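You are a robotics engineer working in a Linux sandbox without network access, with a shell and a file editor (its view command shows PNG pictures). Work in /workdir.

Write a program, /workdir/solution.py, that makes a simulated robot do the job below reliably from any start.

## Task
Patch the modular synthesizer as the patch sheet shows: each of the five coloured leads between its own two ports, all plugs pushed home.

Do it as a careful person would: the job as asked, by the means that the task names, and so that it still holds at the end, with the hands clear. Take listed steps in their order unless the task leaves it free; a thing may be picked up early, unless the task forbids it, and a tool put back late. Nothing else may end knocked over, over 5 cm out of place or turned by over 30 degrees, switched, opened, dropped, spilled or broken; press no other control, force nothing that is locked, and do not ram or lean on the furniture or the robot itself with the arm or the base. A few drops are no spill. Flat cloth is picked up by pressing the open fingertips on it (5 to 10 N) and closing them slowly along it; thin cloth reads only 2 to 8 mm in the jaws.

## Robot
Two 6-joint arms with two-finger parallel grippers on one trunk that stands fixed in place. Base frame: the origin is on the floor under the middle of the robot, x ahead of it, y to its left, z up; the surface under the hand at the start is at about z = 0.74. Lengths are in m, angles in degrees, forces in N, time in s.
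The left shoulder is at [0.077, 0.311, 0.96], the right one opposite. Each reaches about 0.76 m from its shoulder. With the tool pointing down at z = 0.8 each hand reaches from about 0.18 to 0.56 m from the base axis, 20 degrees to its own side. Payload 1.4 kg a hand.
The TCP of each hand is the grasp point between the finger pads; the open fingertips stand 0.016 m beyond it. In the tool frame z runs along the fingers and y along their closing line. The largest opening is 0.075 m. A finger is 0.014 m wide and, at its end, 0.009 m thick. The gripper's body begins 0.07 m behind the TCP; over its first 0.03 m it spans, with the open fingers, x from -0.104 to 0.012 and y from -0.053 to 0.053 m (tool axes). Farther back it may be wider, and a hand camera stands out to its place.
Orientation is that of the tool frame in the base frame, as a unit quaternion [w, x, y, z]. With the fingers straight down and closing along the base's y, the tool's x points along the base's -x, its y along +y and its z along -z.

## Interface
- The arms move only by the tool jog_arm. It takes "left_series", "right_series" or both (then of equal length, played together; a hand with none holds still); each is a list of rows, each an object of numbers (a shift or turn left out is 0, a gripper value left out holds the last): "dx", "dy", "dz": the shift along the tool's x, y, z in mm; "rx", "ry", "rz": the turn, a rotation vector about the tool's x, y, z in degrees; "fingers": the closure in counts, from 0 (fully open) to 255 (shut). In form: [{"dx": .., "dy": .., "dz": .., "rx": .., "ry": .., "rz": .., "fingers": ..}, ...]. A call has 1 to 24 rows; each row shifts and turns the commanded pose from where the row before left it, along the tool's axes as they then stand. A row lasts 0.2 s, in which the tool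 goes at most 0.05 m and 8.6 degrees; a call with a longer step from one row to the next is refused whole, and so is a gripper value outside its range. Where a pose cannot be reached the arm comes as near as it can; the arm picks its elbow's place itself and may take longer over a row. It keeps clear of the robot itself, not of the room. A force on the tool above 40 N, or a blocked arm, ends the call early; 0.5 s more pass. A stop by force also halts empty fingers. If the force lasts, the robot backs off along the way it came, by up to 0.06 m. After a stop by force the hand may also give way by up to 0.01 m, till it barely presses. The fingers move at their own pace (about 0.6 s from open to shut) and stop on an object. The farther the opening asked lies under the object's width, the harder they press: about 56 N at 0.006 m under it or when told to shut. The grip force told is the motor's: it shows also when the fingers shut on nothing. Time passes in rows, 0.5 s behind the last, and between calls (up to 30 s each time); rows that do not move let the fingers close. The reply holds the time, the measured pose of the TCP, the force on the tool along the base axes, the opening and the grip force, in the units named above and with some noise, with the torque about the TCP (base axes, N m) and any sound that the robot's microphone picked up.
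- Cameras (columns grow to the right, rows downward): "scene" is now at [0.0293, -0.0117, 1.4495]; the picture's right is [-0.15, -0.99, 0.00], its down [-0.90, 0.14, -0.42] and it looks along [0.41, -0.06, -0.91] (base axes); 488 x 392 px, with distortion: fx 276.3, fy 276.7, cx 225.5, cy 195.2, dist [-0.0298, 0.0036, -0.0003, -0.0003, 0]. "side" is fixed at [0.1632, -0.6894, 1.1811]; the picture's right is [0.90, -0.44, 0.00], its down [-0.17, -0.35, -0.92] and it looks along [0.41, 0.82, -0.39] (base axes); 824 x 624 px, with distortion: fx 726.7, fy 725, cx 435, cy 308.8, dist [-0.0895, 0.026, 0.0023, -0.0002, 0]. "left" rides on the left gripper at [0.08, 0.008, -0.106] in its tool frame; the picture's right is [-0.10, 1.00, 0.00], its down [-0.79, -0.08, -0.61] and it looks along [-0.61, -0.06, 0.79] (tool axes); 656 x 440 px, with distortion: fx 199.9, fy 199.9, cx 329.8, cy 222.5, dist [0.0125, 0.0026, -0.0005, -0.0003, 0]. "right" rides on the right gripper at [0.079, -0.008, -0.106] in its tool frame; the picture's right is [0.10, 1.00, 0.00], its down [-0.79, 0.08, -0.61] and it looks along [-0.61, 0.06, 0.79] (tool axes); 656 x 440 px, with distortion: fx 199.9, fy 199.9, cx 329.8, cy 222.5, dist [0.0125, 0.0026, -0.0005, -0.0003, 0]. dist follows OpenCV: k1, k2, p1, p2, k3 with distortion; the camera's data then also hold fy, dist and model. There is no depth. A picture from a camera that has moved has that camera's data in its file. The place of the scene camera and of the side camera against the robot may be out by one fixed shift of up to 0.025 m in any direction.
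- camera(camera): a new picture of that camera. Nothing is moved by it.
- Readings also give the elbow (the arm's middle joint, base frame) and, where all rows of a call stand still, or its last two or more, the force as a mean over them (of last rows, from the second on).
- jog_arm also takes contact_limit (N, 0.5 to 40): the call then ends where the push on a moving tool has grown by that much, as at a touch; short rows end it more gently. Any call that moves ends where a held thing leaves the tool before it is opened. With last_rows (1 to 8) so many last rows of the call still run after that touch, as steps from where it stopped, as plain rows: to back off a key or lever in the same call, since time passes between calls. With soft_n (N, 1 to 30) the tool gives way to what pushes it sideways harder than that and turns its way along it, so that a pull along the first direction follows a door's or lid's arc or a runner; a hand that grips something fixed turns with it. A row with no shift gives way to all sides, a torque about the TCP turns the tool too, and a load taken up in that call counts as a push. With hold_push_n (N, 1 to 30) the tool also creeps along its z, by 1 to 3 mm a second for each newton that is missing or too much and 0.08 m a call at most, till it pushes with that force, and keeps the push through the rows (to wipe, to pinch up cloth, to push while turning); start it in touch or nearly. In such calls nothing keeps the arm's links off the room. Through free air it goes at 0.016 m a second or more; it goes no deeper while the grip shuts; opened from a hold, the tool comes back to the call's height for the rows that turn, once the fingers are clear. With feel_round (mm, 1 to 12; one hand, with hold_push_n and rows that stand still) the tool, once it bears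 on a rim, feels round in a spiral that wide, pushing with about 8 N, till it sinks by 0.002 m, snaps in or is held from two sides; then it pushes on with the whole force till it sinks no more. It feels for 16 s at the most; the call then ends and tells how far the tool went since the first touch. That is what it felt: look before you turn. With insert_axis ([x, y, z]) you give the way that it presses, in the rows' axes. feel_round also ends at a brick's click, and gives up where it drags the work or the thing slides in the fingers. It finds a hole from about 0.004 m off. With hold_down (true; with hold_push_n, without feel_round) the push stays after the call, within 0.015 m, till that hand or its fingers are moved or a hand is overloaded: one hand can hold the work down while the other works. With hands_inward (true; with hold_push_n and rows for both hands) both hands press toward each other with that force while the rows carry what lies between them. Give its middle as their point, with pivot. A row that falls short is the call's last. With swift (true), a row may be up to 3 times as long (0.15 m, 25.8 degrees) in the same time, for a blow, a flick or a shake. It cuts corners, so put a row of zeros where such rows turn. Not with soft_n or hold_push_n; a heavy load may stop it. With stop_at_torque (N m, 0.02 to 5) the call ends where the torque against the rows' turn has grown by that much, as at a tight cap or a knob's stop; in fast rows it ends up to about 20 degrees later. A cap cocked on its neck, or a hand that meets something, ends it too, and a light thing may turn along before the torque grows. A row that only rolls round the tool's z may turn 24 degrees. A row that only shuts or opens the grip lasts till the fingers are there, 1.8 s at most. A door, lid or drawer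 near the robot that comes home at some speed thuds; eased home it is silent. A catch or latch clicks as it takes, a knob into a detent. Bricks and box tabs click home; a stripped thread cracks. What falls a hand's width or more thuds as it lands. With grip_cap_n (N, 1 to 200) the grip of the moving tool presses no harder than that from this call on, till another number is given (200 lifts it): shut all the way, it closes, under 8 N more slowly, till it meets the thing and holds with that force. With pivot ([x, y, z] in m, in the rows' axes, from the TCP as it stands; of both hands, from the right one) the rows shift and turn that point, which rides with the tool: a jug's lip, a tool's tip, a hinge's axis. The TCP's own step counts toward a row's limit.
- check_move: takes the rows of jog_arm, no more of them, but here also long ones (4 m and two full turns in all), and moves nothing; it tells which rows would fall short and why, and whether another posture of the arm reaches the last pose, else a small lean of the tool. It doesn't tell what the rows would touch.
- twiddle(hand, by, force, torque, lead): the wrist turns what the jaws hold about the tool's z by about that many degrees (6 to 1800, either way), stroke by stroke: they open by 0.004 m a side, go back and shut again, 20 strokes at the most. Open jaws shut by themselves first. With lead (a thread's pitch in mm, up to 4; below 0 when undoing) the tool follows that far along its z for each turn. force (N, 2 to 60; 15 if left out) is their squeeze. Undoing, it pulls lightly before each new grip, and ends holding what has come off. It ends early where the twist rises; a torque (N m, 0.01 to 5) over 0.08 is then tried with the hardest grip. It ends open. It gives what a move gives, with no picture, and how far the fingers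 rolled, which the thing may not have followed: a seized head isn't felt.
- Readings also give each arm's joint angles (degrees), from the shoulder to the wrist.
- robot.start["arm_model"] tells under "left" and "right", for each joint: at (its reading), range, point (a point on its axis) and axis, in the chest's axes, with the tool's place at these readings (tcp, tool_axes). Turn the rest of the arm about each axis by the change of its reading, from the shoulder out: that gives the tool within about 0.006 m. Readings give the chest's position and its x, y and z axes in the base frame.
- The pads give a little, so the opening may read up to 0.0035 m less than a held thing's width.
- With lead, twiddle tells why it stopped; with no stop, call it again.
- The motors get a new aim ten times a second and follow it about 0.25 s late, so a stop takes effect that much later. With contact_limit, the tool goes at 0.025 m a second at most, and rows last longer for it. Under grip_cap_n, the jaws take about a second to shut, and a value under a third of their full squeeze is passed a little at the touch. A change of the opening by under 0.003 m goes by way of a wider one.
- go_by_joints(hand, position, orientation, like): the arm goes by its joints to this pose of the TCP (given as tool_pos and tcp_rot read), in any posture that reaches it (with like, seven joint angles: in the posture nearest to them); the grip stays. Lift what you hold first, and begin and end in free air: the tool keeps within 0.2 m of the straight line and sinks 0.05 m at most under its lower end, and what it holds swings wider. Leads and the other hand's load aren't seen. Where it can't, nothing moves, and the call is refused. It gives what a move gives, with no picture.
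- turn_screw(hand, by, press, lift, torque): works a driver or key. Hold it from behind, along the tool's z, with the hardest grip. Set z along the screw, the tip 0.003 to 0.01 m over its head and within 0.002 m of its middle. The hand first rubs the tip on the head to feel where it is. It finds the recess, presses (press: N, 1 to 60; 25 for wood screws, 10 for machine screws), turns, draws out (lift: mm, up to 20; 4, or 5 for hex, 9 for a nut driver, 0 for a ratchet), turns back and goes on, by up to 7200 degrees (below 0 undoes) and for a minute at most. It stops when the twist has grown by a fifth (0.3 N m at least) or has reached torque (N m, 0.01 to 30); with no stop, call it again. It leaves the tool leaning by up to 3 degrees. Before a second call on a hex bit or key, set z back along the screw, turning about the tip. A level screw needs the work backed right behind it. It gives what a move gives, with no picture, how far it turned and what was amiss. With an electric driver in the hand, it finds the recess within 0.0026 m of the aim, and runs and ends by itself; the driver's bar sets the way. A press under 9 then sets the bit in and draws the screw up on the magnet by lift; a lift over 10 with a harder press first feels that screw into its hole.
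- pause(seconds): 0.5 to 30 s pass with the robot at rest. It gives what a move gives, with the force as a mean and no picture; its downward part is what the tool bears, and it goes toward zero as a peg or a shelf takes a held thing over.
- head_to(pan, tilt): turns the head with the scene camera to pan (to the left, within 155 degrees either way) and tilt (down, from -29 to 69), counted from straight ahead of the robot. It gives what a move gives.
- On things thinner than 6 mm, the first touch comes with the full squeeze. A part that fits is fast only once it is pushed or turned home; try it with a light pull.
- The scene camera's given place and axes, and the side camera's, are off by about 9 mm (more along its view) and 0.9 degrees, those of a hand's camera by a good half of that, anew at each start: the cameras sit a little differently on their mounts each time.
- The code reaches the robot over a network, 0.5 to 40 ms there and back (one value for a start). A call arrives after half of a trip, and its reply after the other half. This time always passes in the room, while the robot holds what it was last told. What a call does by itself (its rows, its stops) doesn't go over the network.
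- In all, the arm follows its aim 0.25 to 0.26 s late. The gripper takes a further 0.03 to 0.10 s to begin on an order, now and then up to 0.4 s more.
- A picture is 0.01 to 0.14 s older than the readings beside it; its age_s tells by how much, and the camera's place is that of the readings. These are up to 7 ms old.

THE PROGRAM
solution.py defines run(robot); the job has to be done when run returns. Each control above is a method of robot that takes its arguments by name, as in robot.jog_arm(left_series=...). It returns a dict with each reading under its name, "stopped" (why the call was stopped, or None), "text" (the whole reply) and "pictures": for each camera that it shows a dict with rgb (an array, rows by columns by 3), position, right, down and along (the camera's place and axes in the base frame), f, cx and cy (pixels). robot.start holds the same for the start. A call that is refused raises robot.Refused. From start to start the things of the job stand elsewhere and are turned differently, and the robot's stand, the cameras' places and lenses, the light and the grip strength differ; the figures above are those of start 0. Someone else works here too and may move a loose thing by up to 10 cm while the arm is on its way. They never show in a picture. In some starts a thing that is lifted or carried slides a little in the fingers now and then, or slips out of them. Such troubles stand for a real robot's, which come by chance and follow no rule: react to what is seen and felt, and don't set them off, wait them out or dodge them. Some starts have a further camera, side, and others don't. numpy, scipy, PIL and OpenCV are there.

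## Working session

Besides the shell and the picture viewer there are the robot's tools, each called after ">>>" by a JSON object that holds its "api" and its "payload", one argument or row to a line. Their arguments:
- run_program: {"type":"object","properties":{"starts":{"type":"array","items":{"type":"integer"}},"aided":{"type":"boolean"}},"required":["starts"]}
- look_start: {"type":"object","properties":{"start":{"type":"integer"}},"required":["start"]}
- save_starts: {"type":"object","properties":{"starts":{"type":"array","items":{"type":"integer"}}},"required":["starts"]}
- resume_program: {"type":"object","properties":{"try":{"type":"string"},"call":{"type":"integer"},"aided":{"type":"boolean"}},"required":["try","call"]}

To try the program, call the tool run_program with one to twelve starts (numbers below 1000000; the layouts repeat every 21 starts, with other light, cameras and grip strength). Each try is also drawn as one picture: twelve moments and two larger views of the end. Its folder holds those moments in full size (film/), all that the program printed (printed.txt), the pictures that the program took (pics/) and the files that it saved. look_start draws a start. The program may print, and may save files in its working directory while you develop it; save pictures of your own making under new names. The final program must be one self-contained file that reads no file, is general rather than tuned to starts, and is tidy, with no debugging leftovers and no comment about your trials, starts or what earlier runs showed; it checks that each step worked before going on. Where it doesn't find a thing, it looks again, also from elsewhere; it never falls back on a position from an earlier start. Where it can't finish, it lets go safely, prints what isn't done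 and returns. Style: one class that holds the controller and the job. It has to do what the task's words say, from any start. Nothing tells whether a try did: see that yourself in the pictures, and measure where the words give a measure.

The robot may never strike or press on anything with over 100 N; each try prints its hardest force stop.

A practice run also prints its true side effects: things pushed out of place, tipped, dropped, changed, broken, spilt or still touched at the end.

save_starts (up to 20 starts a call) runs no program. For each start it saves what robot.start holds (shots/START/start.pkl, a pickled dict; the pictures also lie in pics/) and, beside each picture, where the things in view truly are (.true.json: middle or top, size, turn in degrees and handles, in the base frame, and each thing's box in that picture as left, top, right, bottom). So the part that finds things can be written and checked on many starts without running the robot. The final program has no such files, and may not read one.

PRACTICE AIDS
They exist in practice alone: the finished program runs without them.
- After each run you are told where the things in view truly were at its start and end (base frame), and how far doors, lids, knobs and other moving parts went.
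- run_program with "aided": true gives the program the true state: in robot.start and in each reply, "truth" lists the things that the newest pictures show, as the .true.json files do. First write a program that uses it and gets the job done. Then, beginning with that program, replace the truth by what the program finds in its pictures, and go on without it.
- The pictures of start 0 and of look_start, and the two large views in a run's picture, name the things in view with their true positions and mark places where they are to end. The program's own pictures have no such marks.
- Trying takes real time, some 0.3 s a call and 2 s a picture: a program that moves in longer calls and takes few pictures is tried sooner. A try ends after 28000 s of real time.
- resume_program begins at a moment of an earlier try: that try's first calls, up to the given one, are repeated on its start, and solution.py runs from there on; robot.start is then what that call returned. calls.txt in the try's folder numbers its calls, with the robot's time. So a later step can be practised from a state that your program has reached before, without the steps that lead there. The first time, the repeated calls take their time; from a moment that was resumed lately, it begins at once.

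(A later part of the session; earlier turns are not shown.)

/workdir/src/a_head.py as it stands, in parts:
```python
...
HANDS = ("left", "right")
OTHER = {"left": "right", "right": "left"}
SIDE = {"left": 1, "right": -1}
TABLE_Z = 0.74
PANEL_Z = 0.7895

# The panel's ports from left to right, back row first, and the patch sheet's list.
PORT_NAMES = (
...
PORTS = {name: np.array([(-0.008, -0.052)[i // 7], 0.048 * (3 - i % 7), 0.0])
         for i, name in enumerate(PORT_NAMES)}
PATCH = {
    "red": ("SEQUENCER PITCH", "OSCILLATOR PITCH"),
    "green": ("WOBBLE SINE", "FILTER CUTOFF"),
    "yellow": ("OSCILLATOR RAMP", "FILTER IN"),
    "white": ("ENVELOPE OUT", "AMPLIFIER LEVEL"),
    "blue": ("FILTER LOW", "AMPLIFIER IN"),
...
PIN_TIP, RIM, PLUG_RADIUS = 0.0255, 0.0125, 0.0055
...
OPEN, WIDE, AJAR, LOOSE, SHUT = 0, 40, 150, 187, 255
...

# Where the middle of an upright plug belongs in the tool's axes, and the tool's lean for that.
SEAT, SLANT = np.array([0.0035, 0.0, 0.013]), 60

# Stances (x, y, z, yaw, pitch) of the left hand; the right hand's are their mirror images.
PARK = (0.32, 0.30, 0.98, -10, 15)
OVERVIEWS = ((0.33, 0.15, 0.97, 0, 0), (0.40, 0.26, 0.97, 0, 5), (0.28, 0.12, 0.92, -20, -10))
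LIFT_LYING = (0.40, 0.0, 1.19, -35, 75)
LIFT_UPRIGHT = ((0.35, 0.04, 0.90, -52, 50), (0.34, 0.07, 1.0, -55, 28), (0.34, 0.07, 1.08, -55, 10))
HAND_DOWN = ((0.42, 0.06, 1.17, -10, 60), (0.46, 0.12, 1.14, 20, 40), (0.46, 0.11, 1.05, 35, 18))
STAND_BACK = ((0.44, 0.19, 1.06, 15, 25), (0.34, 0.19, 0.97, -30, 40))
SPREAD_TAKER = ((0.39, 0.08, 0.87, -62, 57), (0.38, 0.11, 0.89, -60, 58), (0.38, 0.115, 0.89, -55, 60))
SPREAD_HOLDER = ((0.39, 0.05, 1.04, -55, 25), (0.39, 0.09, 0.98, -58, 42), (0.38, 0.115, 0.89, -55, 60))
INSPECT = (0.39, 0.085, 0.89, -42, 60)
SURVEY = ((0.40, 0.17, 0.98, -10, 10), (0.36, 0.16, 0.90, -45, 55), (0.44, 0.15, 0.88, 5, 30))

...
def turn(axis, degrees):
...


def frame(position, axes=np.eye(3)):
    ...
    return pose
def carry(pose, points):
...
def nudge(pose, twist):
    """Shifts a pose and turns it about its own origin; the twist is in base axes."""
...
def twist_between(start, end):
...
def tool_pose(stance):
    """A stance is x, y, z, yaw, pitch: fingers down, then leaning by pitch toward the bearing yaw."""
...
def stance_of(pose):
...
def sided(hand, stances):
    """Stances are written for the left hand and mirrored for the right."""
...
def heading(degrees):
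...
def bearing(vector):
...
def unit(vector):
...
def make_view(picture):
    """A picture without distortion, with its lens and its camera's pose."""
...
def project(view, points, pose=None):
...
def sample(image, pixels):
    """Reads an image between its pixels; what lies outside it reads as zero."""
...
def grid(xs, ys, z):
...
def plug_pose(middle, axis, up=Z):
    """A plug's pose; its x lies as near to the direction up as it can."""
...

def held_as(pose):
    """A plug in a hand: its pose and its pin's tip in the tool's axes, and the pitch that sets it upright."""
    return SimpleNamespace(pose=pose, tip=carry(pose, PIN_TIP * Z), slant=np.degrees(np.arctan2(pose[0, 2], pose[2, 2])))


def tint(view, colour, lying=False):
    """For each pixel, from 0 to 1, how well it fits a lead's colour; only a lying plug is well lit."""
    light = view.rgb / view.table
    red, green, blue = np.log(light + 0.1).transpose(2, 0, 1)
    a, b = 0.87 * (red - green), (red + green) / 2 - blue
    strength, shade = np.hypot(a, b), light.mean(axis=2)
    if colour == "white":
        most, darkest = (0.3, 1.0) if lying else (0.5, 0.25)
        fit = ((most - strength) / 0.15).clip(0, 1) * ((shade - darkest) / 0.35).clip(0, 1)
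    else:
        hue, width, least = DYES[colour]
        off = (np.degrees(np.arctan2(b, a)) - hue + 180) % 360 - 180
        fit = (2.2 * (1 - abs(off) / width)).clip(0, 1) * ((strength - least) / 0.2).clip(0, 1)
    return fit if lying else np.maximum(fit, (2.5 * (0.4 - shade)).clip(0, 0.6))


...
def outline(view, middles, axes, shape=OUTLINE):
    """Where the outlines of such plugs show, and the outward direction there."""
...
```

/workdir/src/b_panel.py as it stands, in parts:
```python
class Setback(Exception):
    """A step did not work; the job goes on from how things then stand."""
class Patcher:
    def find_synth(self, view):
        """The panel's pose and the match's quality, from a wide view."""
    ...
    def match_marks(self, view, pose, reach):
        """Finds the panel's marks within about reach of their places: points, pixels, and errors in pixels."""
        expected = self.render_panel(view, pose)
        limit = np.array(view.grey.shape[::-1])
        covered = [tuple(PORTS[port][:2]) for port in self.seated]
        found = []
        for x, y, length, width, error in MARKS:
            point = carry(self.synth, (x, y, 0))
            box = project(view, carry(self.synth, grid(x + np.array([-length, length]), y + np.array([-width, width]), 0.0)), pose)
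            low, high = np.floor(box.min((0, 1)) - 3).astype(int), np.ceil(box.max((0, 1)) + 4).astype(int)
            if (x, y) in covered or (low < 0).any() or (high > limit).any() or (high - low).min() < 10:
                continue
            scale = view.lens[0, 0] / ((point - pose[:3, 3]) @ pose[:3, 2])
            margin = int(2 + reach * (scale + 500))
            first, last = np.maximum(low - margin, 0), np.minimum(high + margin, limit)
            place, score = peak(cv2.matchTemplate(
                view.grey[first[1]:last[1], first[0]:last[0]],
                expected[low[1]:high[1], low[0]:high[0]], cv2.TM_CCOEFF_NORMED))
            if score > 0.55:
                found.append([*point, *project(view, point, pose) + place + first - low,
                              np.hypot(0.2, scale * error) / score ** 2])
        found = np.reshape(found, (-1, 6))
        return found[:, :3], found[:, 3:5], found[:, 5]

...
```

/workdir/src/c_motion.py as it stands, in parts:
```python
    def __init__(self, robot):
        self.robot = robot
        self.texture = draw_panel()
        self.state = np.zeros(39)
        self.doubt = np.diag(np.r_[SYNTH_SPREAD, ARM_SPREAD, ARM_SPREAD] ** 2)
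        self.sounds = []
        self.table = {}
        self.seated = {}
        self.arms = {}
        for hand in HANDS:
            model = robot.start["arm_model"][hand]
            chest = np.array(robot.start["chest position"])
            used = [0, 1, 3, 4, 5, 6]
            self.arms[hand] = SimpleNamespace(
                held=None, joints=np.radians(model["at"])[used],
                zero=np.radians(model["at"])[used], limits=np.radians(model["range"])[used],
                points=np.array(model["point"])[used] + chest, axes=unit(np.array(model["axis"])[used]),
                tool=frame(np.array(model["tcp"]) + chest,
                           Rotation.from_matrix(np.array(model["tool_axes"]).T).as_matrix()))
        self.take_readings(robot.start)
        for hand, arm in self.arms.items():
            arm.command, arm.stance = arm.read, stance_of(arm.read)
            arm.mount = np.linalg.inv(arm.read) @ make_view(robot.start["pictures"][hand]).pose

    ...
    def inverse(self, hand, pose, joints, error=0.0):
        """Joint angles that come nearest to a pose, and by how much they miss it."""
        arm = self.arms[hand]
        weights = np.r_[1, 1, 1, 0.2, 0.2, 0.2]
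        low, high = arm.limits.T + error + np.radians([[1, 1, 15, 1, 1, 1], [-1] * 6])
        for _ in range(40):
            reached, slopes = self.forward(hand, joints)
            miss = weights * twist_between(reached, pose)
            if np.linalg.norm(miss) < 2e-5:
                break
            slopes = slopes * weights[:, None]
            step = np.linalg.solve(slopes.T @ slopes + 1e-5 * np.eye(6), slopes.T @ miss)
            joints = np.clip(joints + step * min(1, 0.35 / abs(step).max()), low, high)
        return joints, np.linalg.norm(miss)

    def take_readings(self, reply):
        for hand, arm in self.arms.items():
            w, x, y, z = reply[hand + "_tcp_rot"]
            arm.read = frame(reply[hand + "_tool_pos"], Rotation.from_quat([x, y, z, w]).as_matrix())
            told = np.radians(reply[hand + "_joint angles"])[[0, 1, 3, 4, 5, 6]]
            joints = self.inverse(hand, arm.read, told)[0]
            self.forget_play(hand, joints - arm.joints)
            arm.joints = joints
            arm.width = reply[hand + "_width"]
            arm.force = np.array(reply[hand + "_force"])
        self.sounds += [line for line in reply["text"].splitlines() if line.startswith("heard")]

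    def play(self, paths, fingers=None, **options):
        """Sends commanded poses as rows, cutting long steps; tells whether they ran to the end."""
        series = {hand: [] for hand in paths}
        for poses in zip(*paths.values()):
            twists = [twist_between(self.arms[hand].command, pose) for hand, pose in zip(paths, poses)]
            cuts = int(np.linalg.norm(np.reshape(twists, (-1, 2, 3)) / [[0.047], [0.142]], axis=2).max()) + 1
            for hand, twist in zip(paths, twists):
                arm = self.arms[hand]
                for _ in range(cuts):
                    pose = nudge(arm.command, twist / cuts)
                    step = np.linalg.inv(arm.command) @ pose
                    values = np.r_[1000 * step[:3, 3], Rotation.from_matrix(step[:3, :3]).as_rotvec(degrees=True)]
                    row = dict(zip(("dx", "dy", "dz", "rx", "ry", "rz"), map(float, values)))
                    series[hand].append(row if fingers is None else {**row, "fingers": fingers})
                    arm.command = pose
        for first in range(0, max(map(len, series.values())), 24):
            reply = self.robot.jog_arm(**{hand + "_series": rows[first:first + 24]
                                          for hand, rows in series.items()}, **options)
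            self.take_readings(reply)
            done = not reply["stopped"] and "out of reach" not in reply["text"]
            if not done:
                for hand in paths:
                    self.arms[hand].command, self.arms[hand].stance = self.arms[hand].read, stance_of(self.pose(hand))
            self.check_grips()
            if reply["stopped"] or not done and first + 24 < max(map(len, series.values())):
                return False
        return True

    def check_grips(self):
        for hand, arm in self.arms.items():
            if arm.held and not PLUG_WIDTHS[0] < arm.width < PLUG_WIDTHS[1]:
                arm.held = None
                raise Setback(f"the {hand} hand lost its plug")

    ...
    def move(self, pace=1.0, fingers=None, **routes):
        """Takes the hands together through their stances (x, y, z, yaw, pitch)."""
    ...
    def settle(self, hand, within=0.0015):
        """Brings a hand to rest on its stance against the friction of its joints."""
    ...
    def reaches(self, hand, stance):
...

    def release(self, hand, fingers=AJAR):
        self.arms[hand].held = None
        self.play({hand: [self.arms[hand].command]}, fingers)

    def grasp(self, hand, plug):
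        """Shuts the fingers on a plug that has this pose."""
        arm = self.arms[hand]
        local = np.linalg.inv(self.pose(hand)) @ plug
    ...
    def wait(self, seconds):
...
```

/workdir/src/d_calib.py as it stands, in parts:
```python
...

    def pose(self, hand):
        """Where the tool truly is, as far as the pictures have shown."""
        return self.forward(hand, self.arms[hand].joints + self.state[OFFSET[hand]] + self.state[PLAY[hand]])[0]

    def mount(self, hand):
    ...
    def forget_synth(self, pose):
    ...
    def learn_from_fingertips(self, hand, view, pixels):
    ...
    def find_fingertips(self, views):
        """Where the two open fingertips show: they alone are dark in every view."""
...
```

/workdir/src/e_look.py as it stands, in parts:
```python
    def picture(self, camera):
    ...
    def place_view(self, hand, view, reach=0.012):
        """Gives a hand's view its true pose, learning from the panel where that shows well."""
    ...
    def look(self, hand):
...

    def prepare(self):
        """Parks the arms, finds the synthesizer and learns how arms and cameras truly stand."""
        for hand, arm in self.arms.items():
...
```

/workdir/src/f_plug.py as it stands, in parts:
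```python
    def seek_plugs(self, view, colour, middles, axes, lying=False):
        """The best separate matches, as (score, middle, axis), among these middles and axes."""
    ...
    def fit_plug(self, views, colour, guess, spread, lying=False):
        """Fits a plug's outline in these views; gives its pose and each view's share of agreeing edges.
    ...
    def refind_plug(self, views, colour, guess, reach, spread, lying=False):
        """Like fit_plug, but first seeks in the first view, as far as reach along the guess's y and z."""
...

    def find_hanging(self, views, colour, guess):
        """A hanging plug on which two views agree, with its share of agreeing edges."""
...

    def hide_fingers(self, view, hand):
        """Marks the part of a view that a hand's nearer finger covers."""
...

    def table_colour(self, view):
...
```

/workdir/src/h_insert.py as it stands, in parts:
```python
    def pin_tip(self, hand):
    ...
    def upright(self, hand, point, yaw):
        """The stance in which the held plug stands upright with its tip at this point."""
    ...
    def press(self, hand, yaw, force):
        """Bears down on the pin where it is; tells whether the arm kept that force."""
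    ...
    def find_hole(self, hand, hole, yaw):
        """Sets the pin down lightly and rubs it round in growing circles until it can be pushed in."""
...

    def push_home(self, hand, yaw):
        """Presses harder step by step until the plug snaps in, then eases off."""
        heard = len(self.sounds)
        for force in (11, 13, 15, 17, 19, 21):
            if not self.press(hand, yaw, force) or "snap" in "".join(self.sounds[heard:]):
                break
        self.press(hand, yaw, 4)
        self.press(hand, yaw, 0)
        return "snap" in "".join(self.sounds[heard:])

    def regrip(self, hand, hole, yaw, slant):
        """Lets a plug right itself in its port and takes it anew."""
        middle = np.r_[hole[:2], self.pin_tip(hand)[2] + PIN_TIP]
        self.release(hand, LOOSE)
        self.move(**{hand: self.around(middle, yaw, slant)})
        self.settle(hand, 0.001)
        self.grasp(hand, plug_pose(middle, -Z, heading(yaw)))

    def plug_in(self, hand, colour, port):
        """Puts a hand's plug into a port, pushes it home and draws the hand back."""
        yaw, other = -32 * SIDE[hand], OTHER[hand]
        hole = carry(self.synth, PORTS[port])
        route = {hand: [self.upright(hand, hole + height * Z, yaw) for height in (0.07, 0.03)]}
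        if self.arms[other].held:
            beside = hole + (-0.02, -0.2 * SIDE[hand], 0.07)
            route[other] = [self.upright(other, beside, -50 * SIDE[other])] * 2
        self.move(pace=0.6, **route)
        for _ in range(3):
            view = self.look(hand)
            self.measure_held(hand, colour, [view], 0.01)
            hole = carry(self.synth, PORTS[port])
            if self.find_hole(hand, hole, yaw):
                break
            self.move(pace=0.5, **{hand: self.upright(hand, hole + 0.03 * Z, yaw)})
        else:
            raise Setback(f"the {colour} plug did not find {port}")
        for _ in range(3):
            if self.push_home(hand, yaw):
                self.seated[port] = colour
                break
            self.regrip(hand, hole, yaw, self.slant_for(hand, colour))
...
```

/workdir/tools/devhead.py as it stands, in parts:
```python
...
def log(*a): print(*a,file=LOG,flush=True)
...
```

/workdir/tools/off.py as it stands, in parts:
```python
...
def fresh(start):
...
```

```bash
cd /workdir && python - <<'E'
s=open('src/c_motion.py').read()
s=s.replace("np.radians([[1, 1, 15, 1, 1, 1], [-1] * 6])","np.radians([[4, 4, 15, 4, 4, 4], [-4] * 6])")
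s=s.replace("        self.seated = {}\n","        self.standing = {}\n        self.home = set()\n        self.missed = []\n")
i=s.index("    def play("); j=s.index("    def check_grips")
s=s[:i]+'''    def play(self, paths, fingers=None):
        """Sends commanded poses as rows, cutting long steps; tells whether they ran to the end."""
        steps = list(zip(*paths.values()))
        while steps:
            series = {hand: [] for hand in paths}
            while steps and max(map(len, series.values())) < 24:
                twists = [twist_between(self.arms[hand].command, pose) for hand, pose in zip(paths, steps[0])]
                cuts = int(np.linalg.norm(np.reshape(twists, (-1, 2, 3)) / [[0.047], [0.142]], axis=2).max()) + 1
                for hand, twist in zip(paths, twists):
                    series[hand].append(self.next_row(hand, twist / cuts, fingers))
                steps = steps[cuts == 1:]
            reply = self.robot.jog_arm(**{hand + "_series": rows for hand, rows in series.items()})
            self.take_readings(reply)
            for hand in paths:
                arm = self.arms[hand]
                if reply["stopped"]:
                    arm.command, arm.stance = arm.read, stance_of(self.pose(hand))
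                elif hand + " hand out of reach" in reply["text"]:
                    self.go_by_joints(hand, arm.read)
            self.check_grips()
            if reply["stopped"]:
                return False
        return True

    def next_row(self, hand, twist, fingers):
        arm = self.arms[hand]
        step = np.linalg.inv(arm.command) @ nudge(arm.command, twist)
        arm.command = arm.command @ step
        values = np.r_[1000 * step[:3, 3], Rotation.from_matrix(step[:3, :3]).as_rotvec(degrees=True)]
        row = dict(zip(("dx", "dy", "dz", "rx", "ry", "rz"), map(float, values)))
        return row if fingers is None else {**row, "fingers": fingers}

    def go_by_joints(self, hand, pose):
        """Commands a pose outright, so that it is known again what the rows add to."""
        arm = self.arms[hand]
        x, y, z, w = Rotation.from_matrix(pose[:3, :3]).as_quat().tolist()
        like = np.insert(np.degrees(self.inverse(hand, pose, arm.joints)[0]), 2, 0).tolist()
        try:
            self.take_readings(self.robot.go_by_joints(
                hand=hand, position=pose[:3, 3].tolist(), orientation=[w, x, y, z], like=like))
            arm.command = pose
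        except self.robot.Refused:
            arm.command = arm.read

'''+s[j:]
s=s.replace('''    def release(self, hand, fingers=AJAR):
        self.arms[hand].held = None
        self.play({hand: [self.arms[hand].command]}, fingers)
''','''    def release(self, hand, fingers=AJAR):
        self.arms[hand].held = None
        self.play({hand: [self.arms[hand].command]}, fingers)

    def holders(self):
        return [hand for hand in HANDS if self.arms[hand].held]
''')
open('src/c_motion.py','w').write(s)

s=open('src/b_panel.py').read().replace("for port in self.seated]","for port in self.standing]"); open('src/b_panel.py','w').write(s)

s=open('src/e_look.py').read()
i=s.index("    def prepare")
s=s[:i]+'''    def watch_synth(self, hand):
        """A look that has to show the panel; if that isn't where it was, the head seeks it anew."""
        view = self.look(hand)
        if not view.marks:
            pose, quality = self.find_synth(self.picture("scene"))
            self.forget_synth(self.head_error @ pose if quality > 0.3 else self.synth)
            if not self.place_view(hand, view, 0.025).marks:
                raise Setback("the panel is not where it was")
        return view

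    def prepare(self):
        """Parks the arms, finds the synthesizer and learns how arms and cameras truly stand."""
        for hand, arm in self.arms.items():
            self.go_by_joints(hand, tool_pose(sided(hand, PARK)))
            arm.stance = stance_of(arm.command)
        self.robot.head_to(pan=0, tilt=58)
        seen = self.find_synth(self.picture("scene"))[0]
        self.forget_synth(seen)
        views = {hand: [make_view(self.robot.start["pictures"][hand])] for hand in HANDS}
        for stance in SURVEY:
            self.move(**{hand: sided(hand, stance) for hand in HANDS})
            for hand in HANDS:
                views[hand].append(self.place_view(hand, self.picture(hand), 0.025))
        self.head_error = self.synth @ np.linalg.inv(seen)
        for hand in HANDS:
            self.table[hand] = self.table_colour(views[hand][1])
            self.learn_from_fingertips(hand, views[hand][0], self.find_fingertips(views[hand]))
'''
open('src/e_look.py','w').write(s)

s=open('src/d_calib.py').read()
s=s.replace('''    def pose(self, hand):''','''    def hole(self, port):
        return carry(self.synth, PORTS[port])

    def off_synth(self, points):
        """How far points lie outside the synthesizer's outline."""
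        return (abs(carry(np.linalg.inv(self.synth), points)[..., :2]) - SYNTH_HALF).max(axis=-1)

    def pose(self, hand):''')
open('src/d_calib.py','w').write(s)

s=open('src/f_plug.py').read()
i=s.index("    def find_hanging"); j=s.index("    def hide_fingers")
s=s[:i]+'''    def seek_hanging(self, view, colour, guess):
        sight = heading(bearing(guess - view.pose[:3, 3]))
        sheet = grid(np.arange(-0.03, 0.03, 0.0012), np.arange(-0.055, 0.055, 0.0012), 0.0).reshape(-1, 3)
        sheet = carry(plug_pose(guess, -Z, sight), sheet[:, ::-1])
        axes = np.array([turn(sight, angle) @ -Z for angle in range(-12, 13, 6)])
        return self.seek_plugs(view, colour, np.vstack([sheet + depth * sight for depth in (-0.03, 0.03)]), axes)

    def find_hanging(self, views, colour, guess):
        """A hanging plug on which two views agree, with its share of agreeing edges."""
        eyes = np.array([view.pose[:3, 3] for view in views])
        best = (None, 0)
        for first, second in product(*[view.matches for view in views]):
            rays = np.array([first[1], second[1]]) - eyes
            ends = eyes + rays * np.linalg.lstsq(rays.T * (1, -1), eyes[1] - eyes[0], rcond=None)[0][:, None]
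            if np.linalg.norm(ends[0] - ends[1]) < 0.005 and np.linalg.norm((ends[0] - guess) / (0.07, 0.07, 0.035)) < 1:
                start = plug_pose(ends.mean(axis=0), unit(first[2] + second[2] + Z), X)
                plug, shares = self.fit_plug(views, colour, start, [0.004] * 3 + [0.1] * 2)
                if plug[2, 3] > PANEL_Z + 0.022:
                    best = max(best, (plug, shares.mean()), key=lambda fit: fit[1])
        return best

'''+s[j:]
open('src/f_plug.py','w').write(s)

s=open('src/a_head.py').read()
s=s.replace("PANEL_Z = 0.7895\n","PANEL_Z = 0.7895\nSYNTH_HALF = (0.076, 0.183)\n")
s=s.replace('''# Where the middle of an upright plug belongs in the tool's axes, and the tool's lean for that.
SEAT, SLANT = np.array([0.0035, 0.0, 0.013]), 60
''','''# How far the tool leans while it holds a plug upright, and the left hand's bearing at the panel.
SLANT, PANEL_YAW = 60, -32
''')
s=s.replace('''HAND_DOWN =''','''LIFT_REVERSED = (0.35, 0.06, 1.15, -55, 32)
HAND_DOWN =''')
s=s.replace('''SURVEY =''','''# Views of a dangling plug: how far before and above it the tool stands, its yaw and its pitch.
GLANCES = ((0.07, 0.05, -80, 55), (0.08, 0.085, -35, 40), (0.08, 0.085, -75, 40), (0.07, 0.05, -28, 55))
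SURVEY =''')
i=s.index("def held_as"); j=s.index("def tint")
s=s[:i]+'''def held_as(pose):
    """A plug in a hand: its pose and its pin's tip in the tool's axes, the pitch that sets it upright,
    and whether it can be plugged in like that."""
    slant = np.degrees(np.arctan2(pose[0, 2], pose[2, 2]))
    fits = 50 < slant < 73 and 0.001 < pose[:3, 3] @ pose[:3, 2] < 0.02
    return SimpleNamespace(pose=pose, tip=carry(pose, PIN_TIP * Z), slant=slant, fits=fits)


'''+s[j:]
open('src/a_head.py','w').write(s)
E
cat > src/g_fetch.py <<'E'

    def find_lying(self, view, colour):
        """The plugs of a lead that this view shows lying flat on the table."""
        eye = view.pose[:3, 3]
        spots = grid(np.arange(0.16, 0.64, 0.0015), np.arange(-0.48, 0.48, 0.0015), TABLE_Z + PLUG_RADIUS).reshape(-1, 3)
        spots = spots[np.linalg.norm(spots - eye, axis=1) < 0.44]
        over_panel = spots + (eye - spots) * (PANEL_Z - spots[:, 2:]) / (eye[2] - spots[:, 2:])
        spots = spots[(self.off_synth(spots) > 0) & (self.off_synth(over_panel) > 0)]
        axes = np.array([heading(angle) for angle in range(0, 360, 10)])
        fits = [self.fit_plug([view], colour, plug_pose(middle, axis), [0.0005, 0.002, 0.002, 0.1, 0.01], lying=True)
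                for score, middle, axis in self.seek_plugs(view, colour, spots, axes, lying=True) if score > 0.2]
        return [(plug, share) for plug, (share,) in fits if share > 0.42]

    def room_for_fingers(self, view, plug, yaw):
        """How much is in the way of fingers that come down beside a plug, and where each has most room."""
        along, across = np.arange(-0.05, 0.08, 0.001), np.arange(-0.08, 0.0801, 0.001)
        points = carry(frame(plug[:3, 3], turn(Z, yaw)), grid(along, across, 0.0))
        light = np.log(sample(view.rgb, project(view, points)) / view.table + 0.1).astype(np.float32)

        def differs(light, least):
            shade = light.mean(axis=2)
            return (np.linalg.norm(light - shade[..., None], axis=2) > least) | (shade > 1.3 * least) | (shade < -5 * least)
        ground = cv2.medianBlur((128 + 50 * light).clip(0, 255).astype(np.uint8), 51) / 50 - 128 / 50
        taken = differs(light - ground, 0.1)[abs(along + 0.004) < 0.011]
        off_synth = self.off_synth(points)
        bulky = (differs(light, 0.25) & (off_synth > 0.025)).astype(np.uint8)
        bulky = cv2.morphologyEx(bulky, cv2.MORPH_OPEN, np.ones((19, 19)))
        cost, gaps = 0, []
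        for side in (1, -1):
            choices = []
            for gap in np.arange(0.008, 0.0181, 0.001):
                beyond = side * across - gap
                finger = (abs(beyond - 0.004) < 0.0065) & (side * across > 0.0075)
                choices.append((taken[:, finger].mean() + 10 * abs(gap - 0.013)
                                + 3 * (off_synth[np.ix_(along < 0.025, abs(beyond - 0.01) < 0.01)] < 0).mean(), gap))
            cost, gaps = cost + min(choices)[0], gaps + [min(choices)[1]]
        return cost + 2 * bulky[:, abs(across) < 0.065].mean(), gaps

    def ways_to_pick(self, view, plug):
        """The ways in which the hands can come down on a lying plug, as (cost, hand, turned round, pitch)."""
        for turned in (0, 180):
            yaw = bearing(turn(Z, turned) @ plug[:3, 2])
            if abs(yaw) < 100:
                cost = (self.room_for_fingers(view, plug, yaw)[0] + turned / 600
                        + 0.4 * sum(np.linalg.norm(plug[:3, 3] - spot) < 0.015 for spot in self.missed))
                for hand, pitch in product(HANDS, (20, 32, 8)):
                    if all(self.reaches(hand, [*plug[:2, 3], z, yaw, pitch]) for z in (TABLE_Z, 0.85)):
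                        yield cost + abs(pitch - 20) / 50 - 0.3 * SIDE[hand] * plug[1, 3], hand, turned, pitch

    def choose_plug(self, colour):
        """Looks over the table until it finds a plug of this lead that is easy to get at."""
        choices = []
        for stance in OVERVIEWS:
            self.move(fingers=OPEN, **{hand: sided(hand, stance) for hand in HANDS})
            for hand in HANDS:
                view = self.watch_synth(hand) if stance == OVERVIEWS[0] else self.look(hand)
                choices += [(cost + 2 * max(0.6 - share, 0), *way, plug) for plug, share in self.find_lying(view, colour)
                            for cost, *way in self.ways_to_pick(view, plug)]
            if any(choice[0] < 0.6 for choice in choices):
                break
        if not choices:
            raise Setback(f"no {colour} plug is to be seen within reach")
        return min(choices, key=lambda choice: choice[0])[1:]

    def pick_up(self, colour):
        """Takes one plug of a lead from the table, from above."""
        hand, turned, pitch, plug = self.choose_plug(colour)
        self.missed.append(plug[:3, 3])
        yaw = bearing(turn(Z, turned) @ plug[:3, 2])
        over = (plug[:3, 3] - 0.01 * heading(yaw))[:2]
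        self.move(**{OTHER[hand]: sided(OTHER[hand], PARK)})
        self.move(fingers=AJAR, **{hand: [[*over, 0.92, yaw, pitch], [*over, 0.85, yaw, pitch]]})
        view = self.look(hand)
        plug, (share,) = self.refind_plug([view], colour, plug, 0.012, [0.0007, 0.002, 0.002, 0.1, 0.01], lying=True)
        if share < 0.38:
            raise Setback(f"the {colour} plug is no longer where it lay")
        yaw = bearing(turn(Z, turned) @ plug[:3, 2])
        left, right = self.room_for_fingers(view, plug, yaw)[1]
        spot = plug[:3, 3] - 0.004 * heading(yaw) + (left - right) / 2 * heading(yaw + 90)
        self.move(pace=0.6, fingers=round(SHUT * (1 - (left + right) / 0.075)), **{hand: [*spot + 0.03 * Z, yaw, pitch]})
        self.settle(hand)
        self.move(pace=0.06, **{hand: [*spot + 0.002 * Z, yaw, pitch]})
        if self.pose(hand)[2, 3] > plug[2, 3] + 0.019:
            raise Setback(f"something lies under the fingers beside the {colour} plug")
        self.grasp(hand, plug)

    def hang_up(self, hand):
        """Lifts a held plug so that the lead's other plug dangles before the robot; tells about where."""
        arm, side = self.arms[hand], SIDE[hand]
        x, y, z, yaw, pitch = arm.stance
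        if arm.held.slant < 0:
            route = [[x - 0.02, y, 1.0, yaw / 2, 50], [0.40, y, 1.17, -20 * side, 75], sided(hand, LIFT_LYING)]
            place = (0.367, 0.009 * side, 0.852)
        elif arm.held.slant > 85:
            route = [[x - 0.02, y, 1.0, yaw / 2, 35], [0.38, y, 1.14, -20 * side, 40], sided(hand, LIFT_REVERSED)]
            place = (0.38, 0.015 * side, 0.835)
        else:
            route = list(sided(hand, LIFT_UPRIGHT)[1:])
            place = (0.422, -0.02 * side, 0.83)
        route = [[x, y, max(z, 0.9 if pitch > 45 else 0.82), yaw, pitch]] + [s for s in route[:-1] if s[2] > z] + route[-1:]
        self.move(pace=0.6, **{hand: route})
        return np.array(place)

    def take_hanging(self, hand, colour):
        """Grasps the dangling plug from the side, so that it stands upright in the leaning hand."""
        side, guess = SIDE[hand], self.hang_up(OTHER[hand])
        yaw, views = -52 * side, []
        self.wait(2)
        for before, above, turned, pitch in GLANCES * 2:
            self.move(fingers=WIDE, **{hand: [*guess - before * heading(turned * side) + above * Z, turned * side, pitch]})
            views.append(self.look(hand))
            views[-1].matches = self.seek_hanging(views[-1], colour, guess)
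            plug, share = self.find_hanging(views[-2:], colour, guess) if len(views) > 1 else (None, 0)
            if share < 0.33:
                continue
            middle = plug[:3, 3]
            plug = plug_pose(middle, plug[:3, 2], heading(yaw))
            pitch = self.slant_for(hand, colour) - np.degrees(np.arcsin(-plug[:3, 2] @ heading(yaw))).clip(-4, 4)
            back = self.around(middle - 0.06 * heading(yaw), yaw, pitch)
            self.move(pace=0.7, **{hand: [back, self.around(middle, yaw, pitch)]})
            near, (share,) = self.refind_plug([self.look(hand)], colour, plug, 0.008, [0.0015, 0.002, 0.002, 0.03, 0.01])
            if share > 0.3 and np.linalg.norm(near[:3, 3] - middle) < 0.003 + 0.0007 * len(views):
                self.arms[hand].stance = self.around(near[:3, 3], yaw, pitch)
                self.settle(hand)
                return self.grasp(hand, near)
            self.move(**{hand: back})
        self.put_down(OTHER[hand])
        raise Setback(f"the dangling {colour} plug was not found at rest")

    def around(self, middle, yaw, pitch):
        """The stance in which the fingers stand round an upright plug."""
        return np.r_[middle - 0.0095 * (heading(yaw) - Z), yaw, pitch]

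    def slant_for(self, hand, colour):
        """The lean at which a hand is to hold its plug; a far port needs more of it."""
        hole = self.hole(PATCH[colour][HANDS.index(hand)])
        for slant in range(SLANT, SLANT + 10, 2):
            if self.reaches(hand, self.around(hole + 0.01 * Z, PANEL_YAW * SIDE[hand], slant - 2)):
                break
        return slant

    def spread(self):
        """Brings both hands down side by side, keeping the cable taut and so out of the fingers."""
        lower, upper = sorted(HANDS, key=lambda hand: self.arms[hand].stance[2])
        if self.arms[upper].stance[2] > 1.0:
            self.move(pace=0.6, **{upper: sided(upper, SPREAD_HOLDER), lower: sided(lower, SPREAD_TAKER)})
        self.move(pace=0.6, **{hand: sided(hand, INSPECT) for hand in HANDS})

    def let_dangle(self, hand):
        """Gives up a grip that won't do for plugging in, while the other hand keeps the lead."""
        if self.arms[hand].held.slant < 0:
            self.move(pace=0.6, **{hand: sided(hand, HAND_DOWN), OTHER[hand]: sided(OTHER[hand], LIFT_UPRIGHT)})
            self.release(hand, WIDE)
            self.move(**{hand: sided(hand, STAND_BACK)})
            self.wait(8)
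        else:
            self.spread()
            self.release(hand, WIDE)
            self.draw_back(hand)

    def put_down(self, hand):
        """Lays the lead that a hand holds on the table."""
        if not self.arms[OTHER[hand]].held:
            self.move(**{OTHER[hand]: sided(OTHER[hand], PARK)})
        self.move(pace=0.5, **{hand: sided(hand, PUT_DOWN)})
        self.release(hand)
        self.move(**{hand: self.arms[hand].stance + (-0.02, 0, 0.12, 0, 0)})

    def inspect(self, colour):
        """Measures how both plugs sit in the fingers, each seen from its own hand and from the other."""
        self.spread()
        views = {hand: self.watch_synth(hand) for hand in HANDS}
        for hand in HANDS:
            own, other = views[hand], views[OTHER[hand]]
            own.pose, own.clear[:] = self.pose(hand) @ self.mount(hand), 1
            self.hide_fingers(other, hand)
            self.measure_held(hand, colour, [own, other], 0.1)

    def measure_held(self, hand, colour, views, tilt):
        """Fits a held plug near its last place in the fingers, or farther off if that fits clearly better."""
        arm = self.arms[hand]
        guess = self.pose(hand) @ arm.held.pose
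        plug, shares = self.fit_plug(views, colour, guess, [0.001, 0.001, 0.001, 0.02, 0.2 * tilt])
        slid, better = self.refind_plug(views, colour, guess, 0.009, [0.03 * tilt + 0.0005, 0.002, 0.002, 0.05, tilt])
        if better.mean() > max(shares.mean() + 0.04, 0.28):
            plug, shares = slid, better
        if shares[0] > 0.2:
            arm.held = held_as(np.linalg.inv(self.pose(hand)) @ plug)
E
python - <<'E'
s=open('/workdir/src/h_insert.py').read()
i=s.index("    def push_home")
s=s[:i]+'''    def push_home(self, hand, yaw):
        """Presses harder step by step until the plug snaps in, then eases off."""
        for force in (11, 13, 15, 17, 19, 21):
            if "snap" in self.sounds or not self.press(hand, yaw, force):
                break
        self.press(hand, yaw, 4)
        self.press(hand, yaw, 0)
        return "snap" in self.sounds

    def pull_out(self, hand, port):
        """Draws a held plug straight up out of its port."""
        yaw = PANEL_YAW * SIDE[hand]
        for force in (3, 7, 11, 14, 17, 20, 23):
            self.press(hand, yaw, -force)
            if self.pin_tip(hand)[2] > PANEL_Z:
                self.standing.pop(port, None)
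                self.home.discard(port)
                return self.move(pace=0.5, **{hand: self.upright(hand, self.hole(port) + 0.07 * Z, yaw)})
        self.press(hand, yaw, 0)
        self.release(hand)
        raise Setback(f"the plug in {port} is stuck")

    def grasp_standing(self, hand, colour, port):
        """Shuts fingers that stand about a plug in its port."""
        yaw, middle = PANEL_YAW * SIDE[hand], np.r_[self.hole(port)[:2], self.standing[port]]
        self.move(pace=0.5, **{hand: self.around(middle, yaw, self.slant_for(hand, colour))})
        self.settle(hand, 0.001)
        self.grasp(hand, plug_pose(middle, -Z, heading(yaw)))

    def take_standing(self, hand, colour, port):
        """Goes to a plug that stands in its port and takes hold of it."""
        yaw, middle = PANEL_YAW * SIDE[hand], np.r_[self.hole(port)[:2], self.standing[port]]
        near = self.around(middle - 0.035 * heading(yaw), yaw, self.slant_for(hand, colour))
        self.make_way(OTHER[hand], port)
        self.move(fingers=AJAR, **{hand: near + (-0.03, 0, 0.07, 0, 0)})
        self.watch_synth(hand)
        self.move(pace=0.6, **{hand: near + (0, 0, 0.005, 0, 0)})
        try:
            self.grasp_standing(hand, colour, port)
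        except Setback:
            del self.standing[port]
            self.home.discard(port)
            raise

    def beside(self, hand, port):
        """Where a hand keeps its end of the lead while the other hand works at a port."""
        return self.upright(hand, self.hole(port) + (-0.02, 0.2 * SIDE[hand], 0.07), -50 * SIDE[hand])

    def make_way(self, hand, port):
        if self.arms[hand].held:
            self.move(pace=0.6, **{hand: self.beside(hand, port)})

    def plug_in(self, hand, colour, port):
        """Brings a held plug over its port, looking on the way down, and feels it into the hole."""
        yaw, other = PANEL_YAW * SIDE[hand], OTHER[hand]
        for height in (0.07, 0.03, 0.03, 0.03):
            hole = self.hole(port)
            route = {hand: self.upright(hand, hole + height * Z, yaw)}
            if self.arms[other].held:
                route[other] = self.beside(other, port)
            self.move(pace=0.6, **route)
            self.measure_held(hand, colour, [self.watch_synth(hand)], 0.01)
            if not self.arms[hand].held.fits or np.linalg.norm(self.hole(port) - hole) > 0.01:
                raise Setback(f"the {colour} plug or the panel has shifted")
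            self.sounds.clear()
            if height < 0.05 and self.find_hole(hand, self.hole(port), yaw):
                return self.seat(hand, colour, port)
        self.arms[hand].held.fits = False
        raise Setback(f"the {colour} plug did not find {port}")

    def seat(self, hand, colour, port):
        """Pushes a plug home; one that sticks is let right itself in its port and is taken anew."""
        for attempt in range(3):
            self.standing[port] = self.pin_tip(hand)[2] + PIN_TIP
            if attempt:
                self.release(hand, LOOSE)
                self.grasp_standing(hand, colour, port)
            if self.push_home(hand, PANEL_YAW * SIDE[hand]):
                self.standing[port] = PANEL_Z + RIM
                self.home.add(port)
                self.release(hand)
                return self.draw_back(hand)
        self.pull_out(hand, port)
        self.arms[hand].held.fits = False
        raise Setback(f"the {colour} plug did not go home in {port}")

    def draw_back(self, hand):
        """Takes the open fingers away from a standing plug, level at first."""
        stance = self.arms[hand].stance
        away = np.r_[-heading(stance[3]), 0, 0]
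        self.move(pace=0.6, **{hand: [stance + 0.05 * away + (0, 0, 0.005, 0, 0), stance + 0.12 * away + (0, 0, 0.04, 0, 0)]})
'''
open('/workdir/src/h_insert.py','w').write(s)
open('/workdir/src/i_job.py','w').write('''
    def advance(self, colour):
        """Does the next thing that a lead needs, as things stand."""
        ports, holders = dict(zip(HANDS, PATCH[colour])), self.holders()
        plugged = [hand for hand in HANDS if ports[hand] in self.standing]
        loose = [hand for hand in plugged if ports[hand] not in self.home]
        poor = [hand for hand in holders if not self.arms[hand].held.fits]
        if loose:
            if loose[0] not in holders:
                self.take_standing(loose[0], colour, ports[loose[0]])
            self.sounds.clear()
            self.seat(loose[0], colour, ports[loose[0]])
        elif plugged and (poor or not holders):
            self.take_standing(plugged[0], colour, ports[plugged[0]])
            self.pull_out(plugged[0], ports[plugged[0]])
        elif not holders:
            self.pick_up(colour)
        elif len(holders) + len(plugged) == 1:
            self.take_hanging(OTHER[holders[0]], colour)
        elif poor:
            self.let_dangle(min(poor, key=lambda hand: self.arms[hand].held.slant))
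        else:
            if not plugged:
                self.inspect(colour)
            if all(self.arms[hand].held.fits for hand in holders):
                self.plug_in(holders[0], colour, ports[holders[0]])

    def stand_clear(self, colour):
        """After a setback, takes the hands off the table and the panel."""
        for (hand, arm), port in zip(self.arms.items(), PATCH[colour]):
            arm.stance = stance_of(self.pose(hand))
            if not arm.held:
                self.release(hand)
                if arm.stance[4] > 45:
                    self.draw_back(hand)
            elif port in self.standing:
                continue
            self.move(pace=0.5, **{hand: [*arm.stance[:2], max(arm.stance[2], 0.89), *arm.stance[3:]]})
            self.go_by_joints(hand, arm.command)

    def patch(self, colour):
        troubled = False
        for _ in range(20):
            if self.home.issuperset(PATCH[colour]):
                break
            try:
                if troubled:
                    self.stand_clear(colour)
                self.advance(colour)
                troubled = False
            except Setback as setback:
                print(f"Trying again: {setback}.")
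                troubled = True
''')
s=open('/workdir/src/c_motion.py').read()
s=s.replace('''self.sounds += [line for line in reply["text"].splitlines() if line.startswith("heard")]''','''self.sounds.update(sound for line in reply["text"].splitlines() if line.startswith("heard")
                           for sound in ("snap", "pop") if sound in line)''').replace("self.sounds = []","self.sounds = set()")
open('/workdir/src/c_motion.py','w').write(s)
s=open('/workdir/src/a_head.py').read()
s=s.replace("INSPECT =","PUT_DOWN = ((0.36, 0.04, 0.98, -30, 35), (0.37, 0.10, 0.80, -20, 25))\nINSPECT =")
open('/workdir/src/a_head.py','w').write(s)
E
cat > /tmp/k1.py <<'E'
exec(open('/workdir/tools/off.py').read())
s=fresh(0)
for n in 'PARK OVERVIEWS LIFT_LYING LIFT_UPRIGHT LIFT_REVERSED HAND_DOWN STAND_BACK SPREAD_TAKER SPREAD_HOLDER PUT_DOWN INSPECT SURVEY'.split():
    for st in np.atleast_2d(globals()[n]):
        q,m=s.inverse('left',tool_pose(st),np.radians([0,0,100,60,90,0])); print(n,st,np.degrees(q).round(),round(m*1000,1))
E
timeout 100 python /tmp/k1.py | tr -s ' '
```

```text
PARK [ 0.32 0.3 0.98 -10. 15. ] [ -0. -7. 110. 62. 87. -10.] 0.0
OVERVIEWS [0.33 0.15 0.97 0. 0. ] [26. 17. 88. 76. 90. 26.] 0.0
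OVERVIEWS [0.4 0.26 0.97 0. 5. ] [ 6. 21. 82. 73. 91. 6.] 0.0
OVERVIEWS [ 0.28 0.12 0.92 -20. -10. ] [35. 22. 94. 73. 87. 15.] 0.0
LIFT_LYING [ 0.4 0. 1.19 -35. 75. ] [45. -6. 93. 18. 99. 2.] 0.0
LIFT_UPRIGHT [ 0.35 0.04 0.9 -52. 50. ] [ 38. 1. 135. -5. 80. -9.] 0.0
LIFT_UPRIGHT [ 0.34 0.07 1. -55. 28. ] [ 38. 4. 97. 52. 82. -16.] 0.0
LIFT_UPRIGHT [ 0.34 0.07 1.08 -55. 10. ] [ 40. 34. 30. 84. 87. -15.] 126.9
LIFT_REVERSED [ 0.35 0.06 1.15 -55. 32. ] [ 37. 18. 45. 84. 81. -15.] 15.5
HAND_DOWN [ 0.42 0.06 1.17 -10. 60. ] [ 42. 4. 75. 46. 118. 18.] 0.0
HAND_DOWN [ 0.46 0.12 1.14 20. 40. ] [ 32. 33. 27. 84. 120. 44.] 101.7
HAND_DOWN [ 0.46 0.11 1.05 35. 18. ] [ 26. 44. 26. 84. 106. 60.] 137.3
STAND_BACK [ 0.44 0.19 1.06 15. 25. ] [ 19. 19. 64. 76. 104. 31.] 0.0
STAND_BACK [ 0.34 0.19 0.97 -30. 40. ] [ 19. -20. 129. 31. 83. -9.] 0.0
SPREAD_TAKER [ 0.39 0.08 0.87 -62. 57. ] [ 23. 9. 139. -18. 58. -24.] 0.0
SPREAD_TAKER [ 0.38 0.11 0.89 -60. 58. ] [ 19. 1. 142. -14. 56. -25.] 0.0
SPREAD_TAKER [ 0.38 0.115 0.89 -55. 60. ] [ 19. -1. 147. -21. 59. -20.] 0.0
SPREAD_HOLDER [ 0.39 0.05 1.04 -55. 25. ] [ 36. 21. 67. 69. 82. -18.] 0.0
SPREAD_HOLDER [ 0.39 0.09 0.98 -58. 42. ] [ 26. 1. 110. 31. 69. -25.] 0.0
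SPREAD_HOLDER [ 0.38 0.115 0.89 -55. 60. ] [ 19. -1. 147. -21. 59. -20.] 0.0
PUT_DOWN [ 0.36 0.04 0.98 -30. 35. ] [ 43. 6. 103. 37. 97. 11.] 0.0
PUT_DOWN [ 0.37 0.1 0.8 -20. 25. ] [ 34. 22. 123. 10. 96. 13.] 0.0
INSPECT [ 0.39 0.085 0.89 -42. 60. ] [ 29. 2. 146. -27. 79. -7.] 0.0
SURVEY [ 0.4 0.17 0.98 -10. 10. ] [20. 21. 79. 70. 92. 10.] 0.0
SURVEY [ 0.36 0.16 0.9 -45. 55. ] [ 16. -13. 150. -9. 66. -18.] 0.0
SURVEY [ 0.44 0.15 0.88 5. 30. ] [ 25. 18. 108. 27. 104. 26.] 0.0
```

```bash
cd /workdir && ls src && python - <<'E'
s=open('src/c_motion.py').read()
old='''            slopes = slopes * weights[:, None]
            step = np.linalg.solve(slopes.T @ slopes + 1e-5 * np.eye(6), slopes.T @ miss)
'''
new='''            slopes = slopes * weights[:, None]
            for _ in range(2):
                step = np.linalg.solve(slopes.T @ slopes + 1e-5 * np.eye(6), slopes.T @ miss)
                slopes = slopes * np.where(step > 0, joints < high, joints > low)
'''
assert old in s
s=s.replace(old,new)
s=s.replace('''        for _ in range(40):
            reached''','''        for _ in range(30):
            reached''')
open('src/c_motion.py','w').write(s)
E
timeout 100 python /tmp/k1.py | tr -s ' ' | grep "LIFT\|HAND_DOWN\|STAND"
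```

```text
a_head.py
b_panel.py
c_motion.py
d_calib.py
e_look.py
f_plug.py
g_fetch.py
h_insert.py
i_job.py
LIFT_LYING [ 0.4 0. 1.19 -35. 75. ] [45. -6. 93. 18. 99. 2.] 0.0
LIFT_UPRIGHT [ 0.35 0.04 0.9 -52. 50. ] [ 38. 1. 135. -5. 80. -9.] 0.0
LIFT_UPRIGHT [ 0.34 0.07 1. -55. 28. ] [ 38. 4. 97. 52. 82. -16.] 0.0
LIFT_UPRIGHT [ 0.34 0.07 1.08 -55. 10. ] [ 40. 18. 62. 84. 88. -15.] 24.5
LIFT_REVERSED [ 0.35 0.06 1.15 -55. 32. ] [ 37. 16. 49. 84. 81. -15.] 3.7
HAND_DOWN [ 0.42 0.06 1.17 -10. 60. ] [ 42. 4. 75. 46. 118. 18.] 0.0
HAND_DOWN [ 0.46 0.12 1.14 20. 40. ] [ 32. 28. 37. 84. 120. 43.] 11.9
HAND_DOWN [ 0.46 0.11 1.05 35. 18. ] [ 26. 32. 48. 84. 105. 59.] 24.8
STAND_BACK [ 0.44 0.19 1.06 15. 25. ] [ 19. 19. 64. 76. 104. 31.] 0.0
STAND_BACK [ 0.34 0.19 0.97 -30. 40. ] [ 19. -20. 129. 31. 83. -9.] 0.0
```

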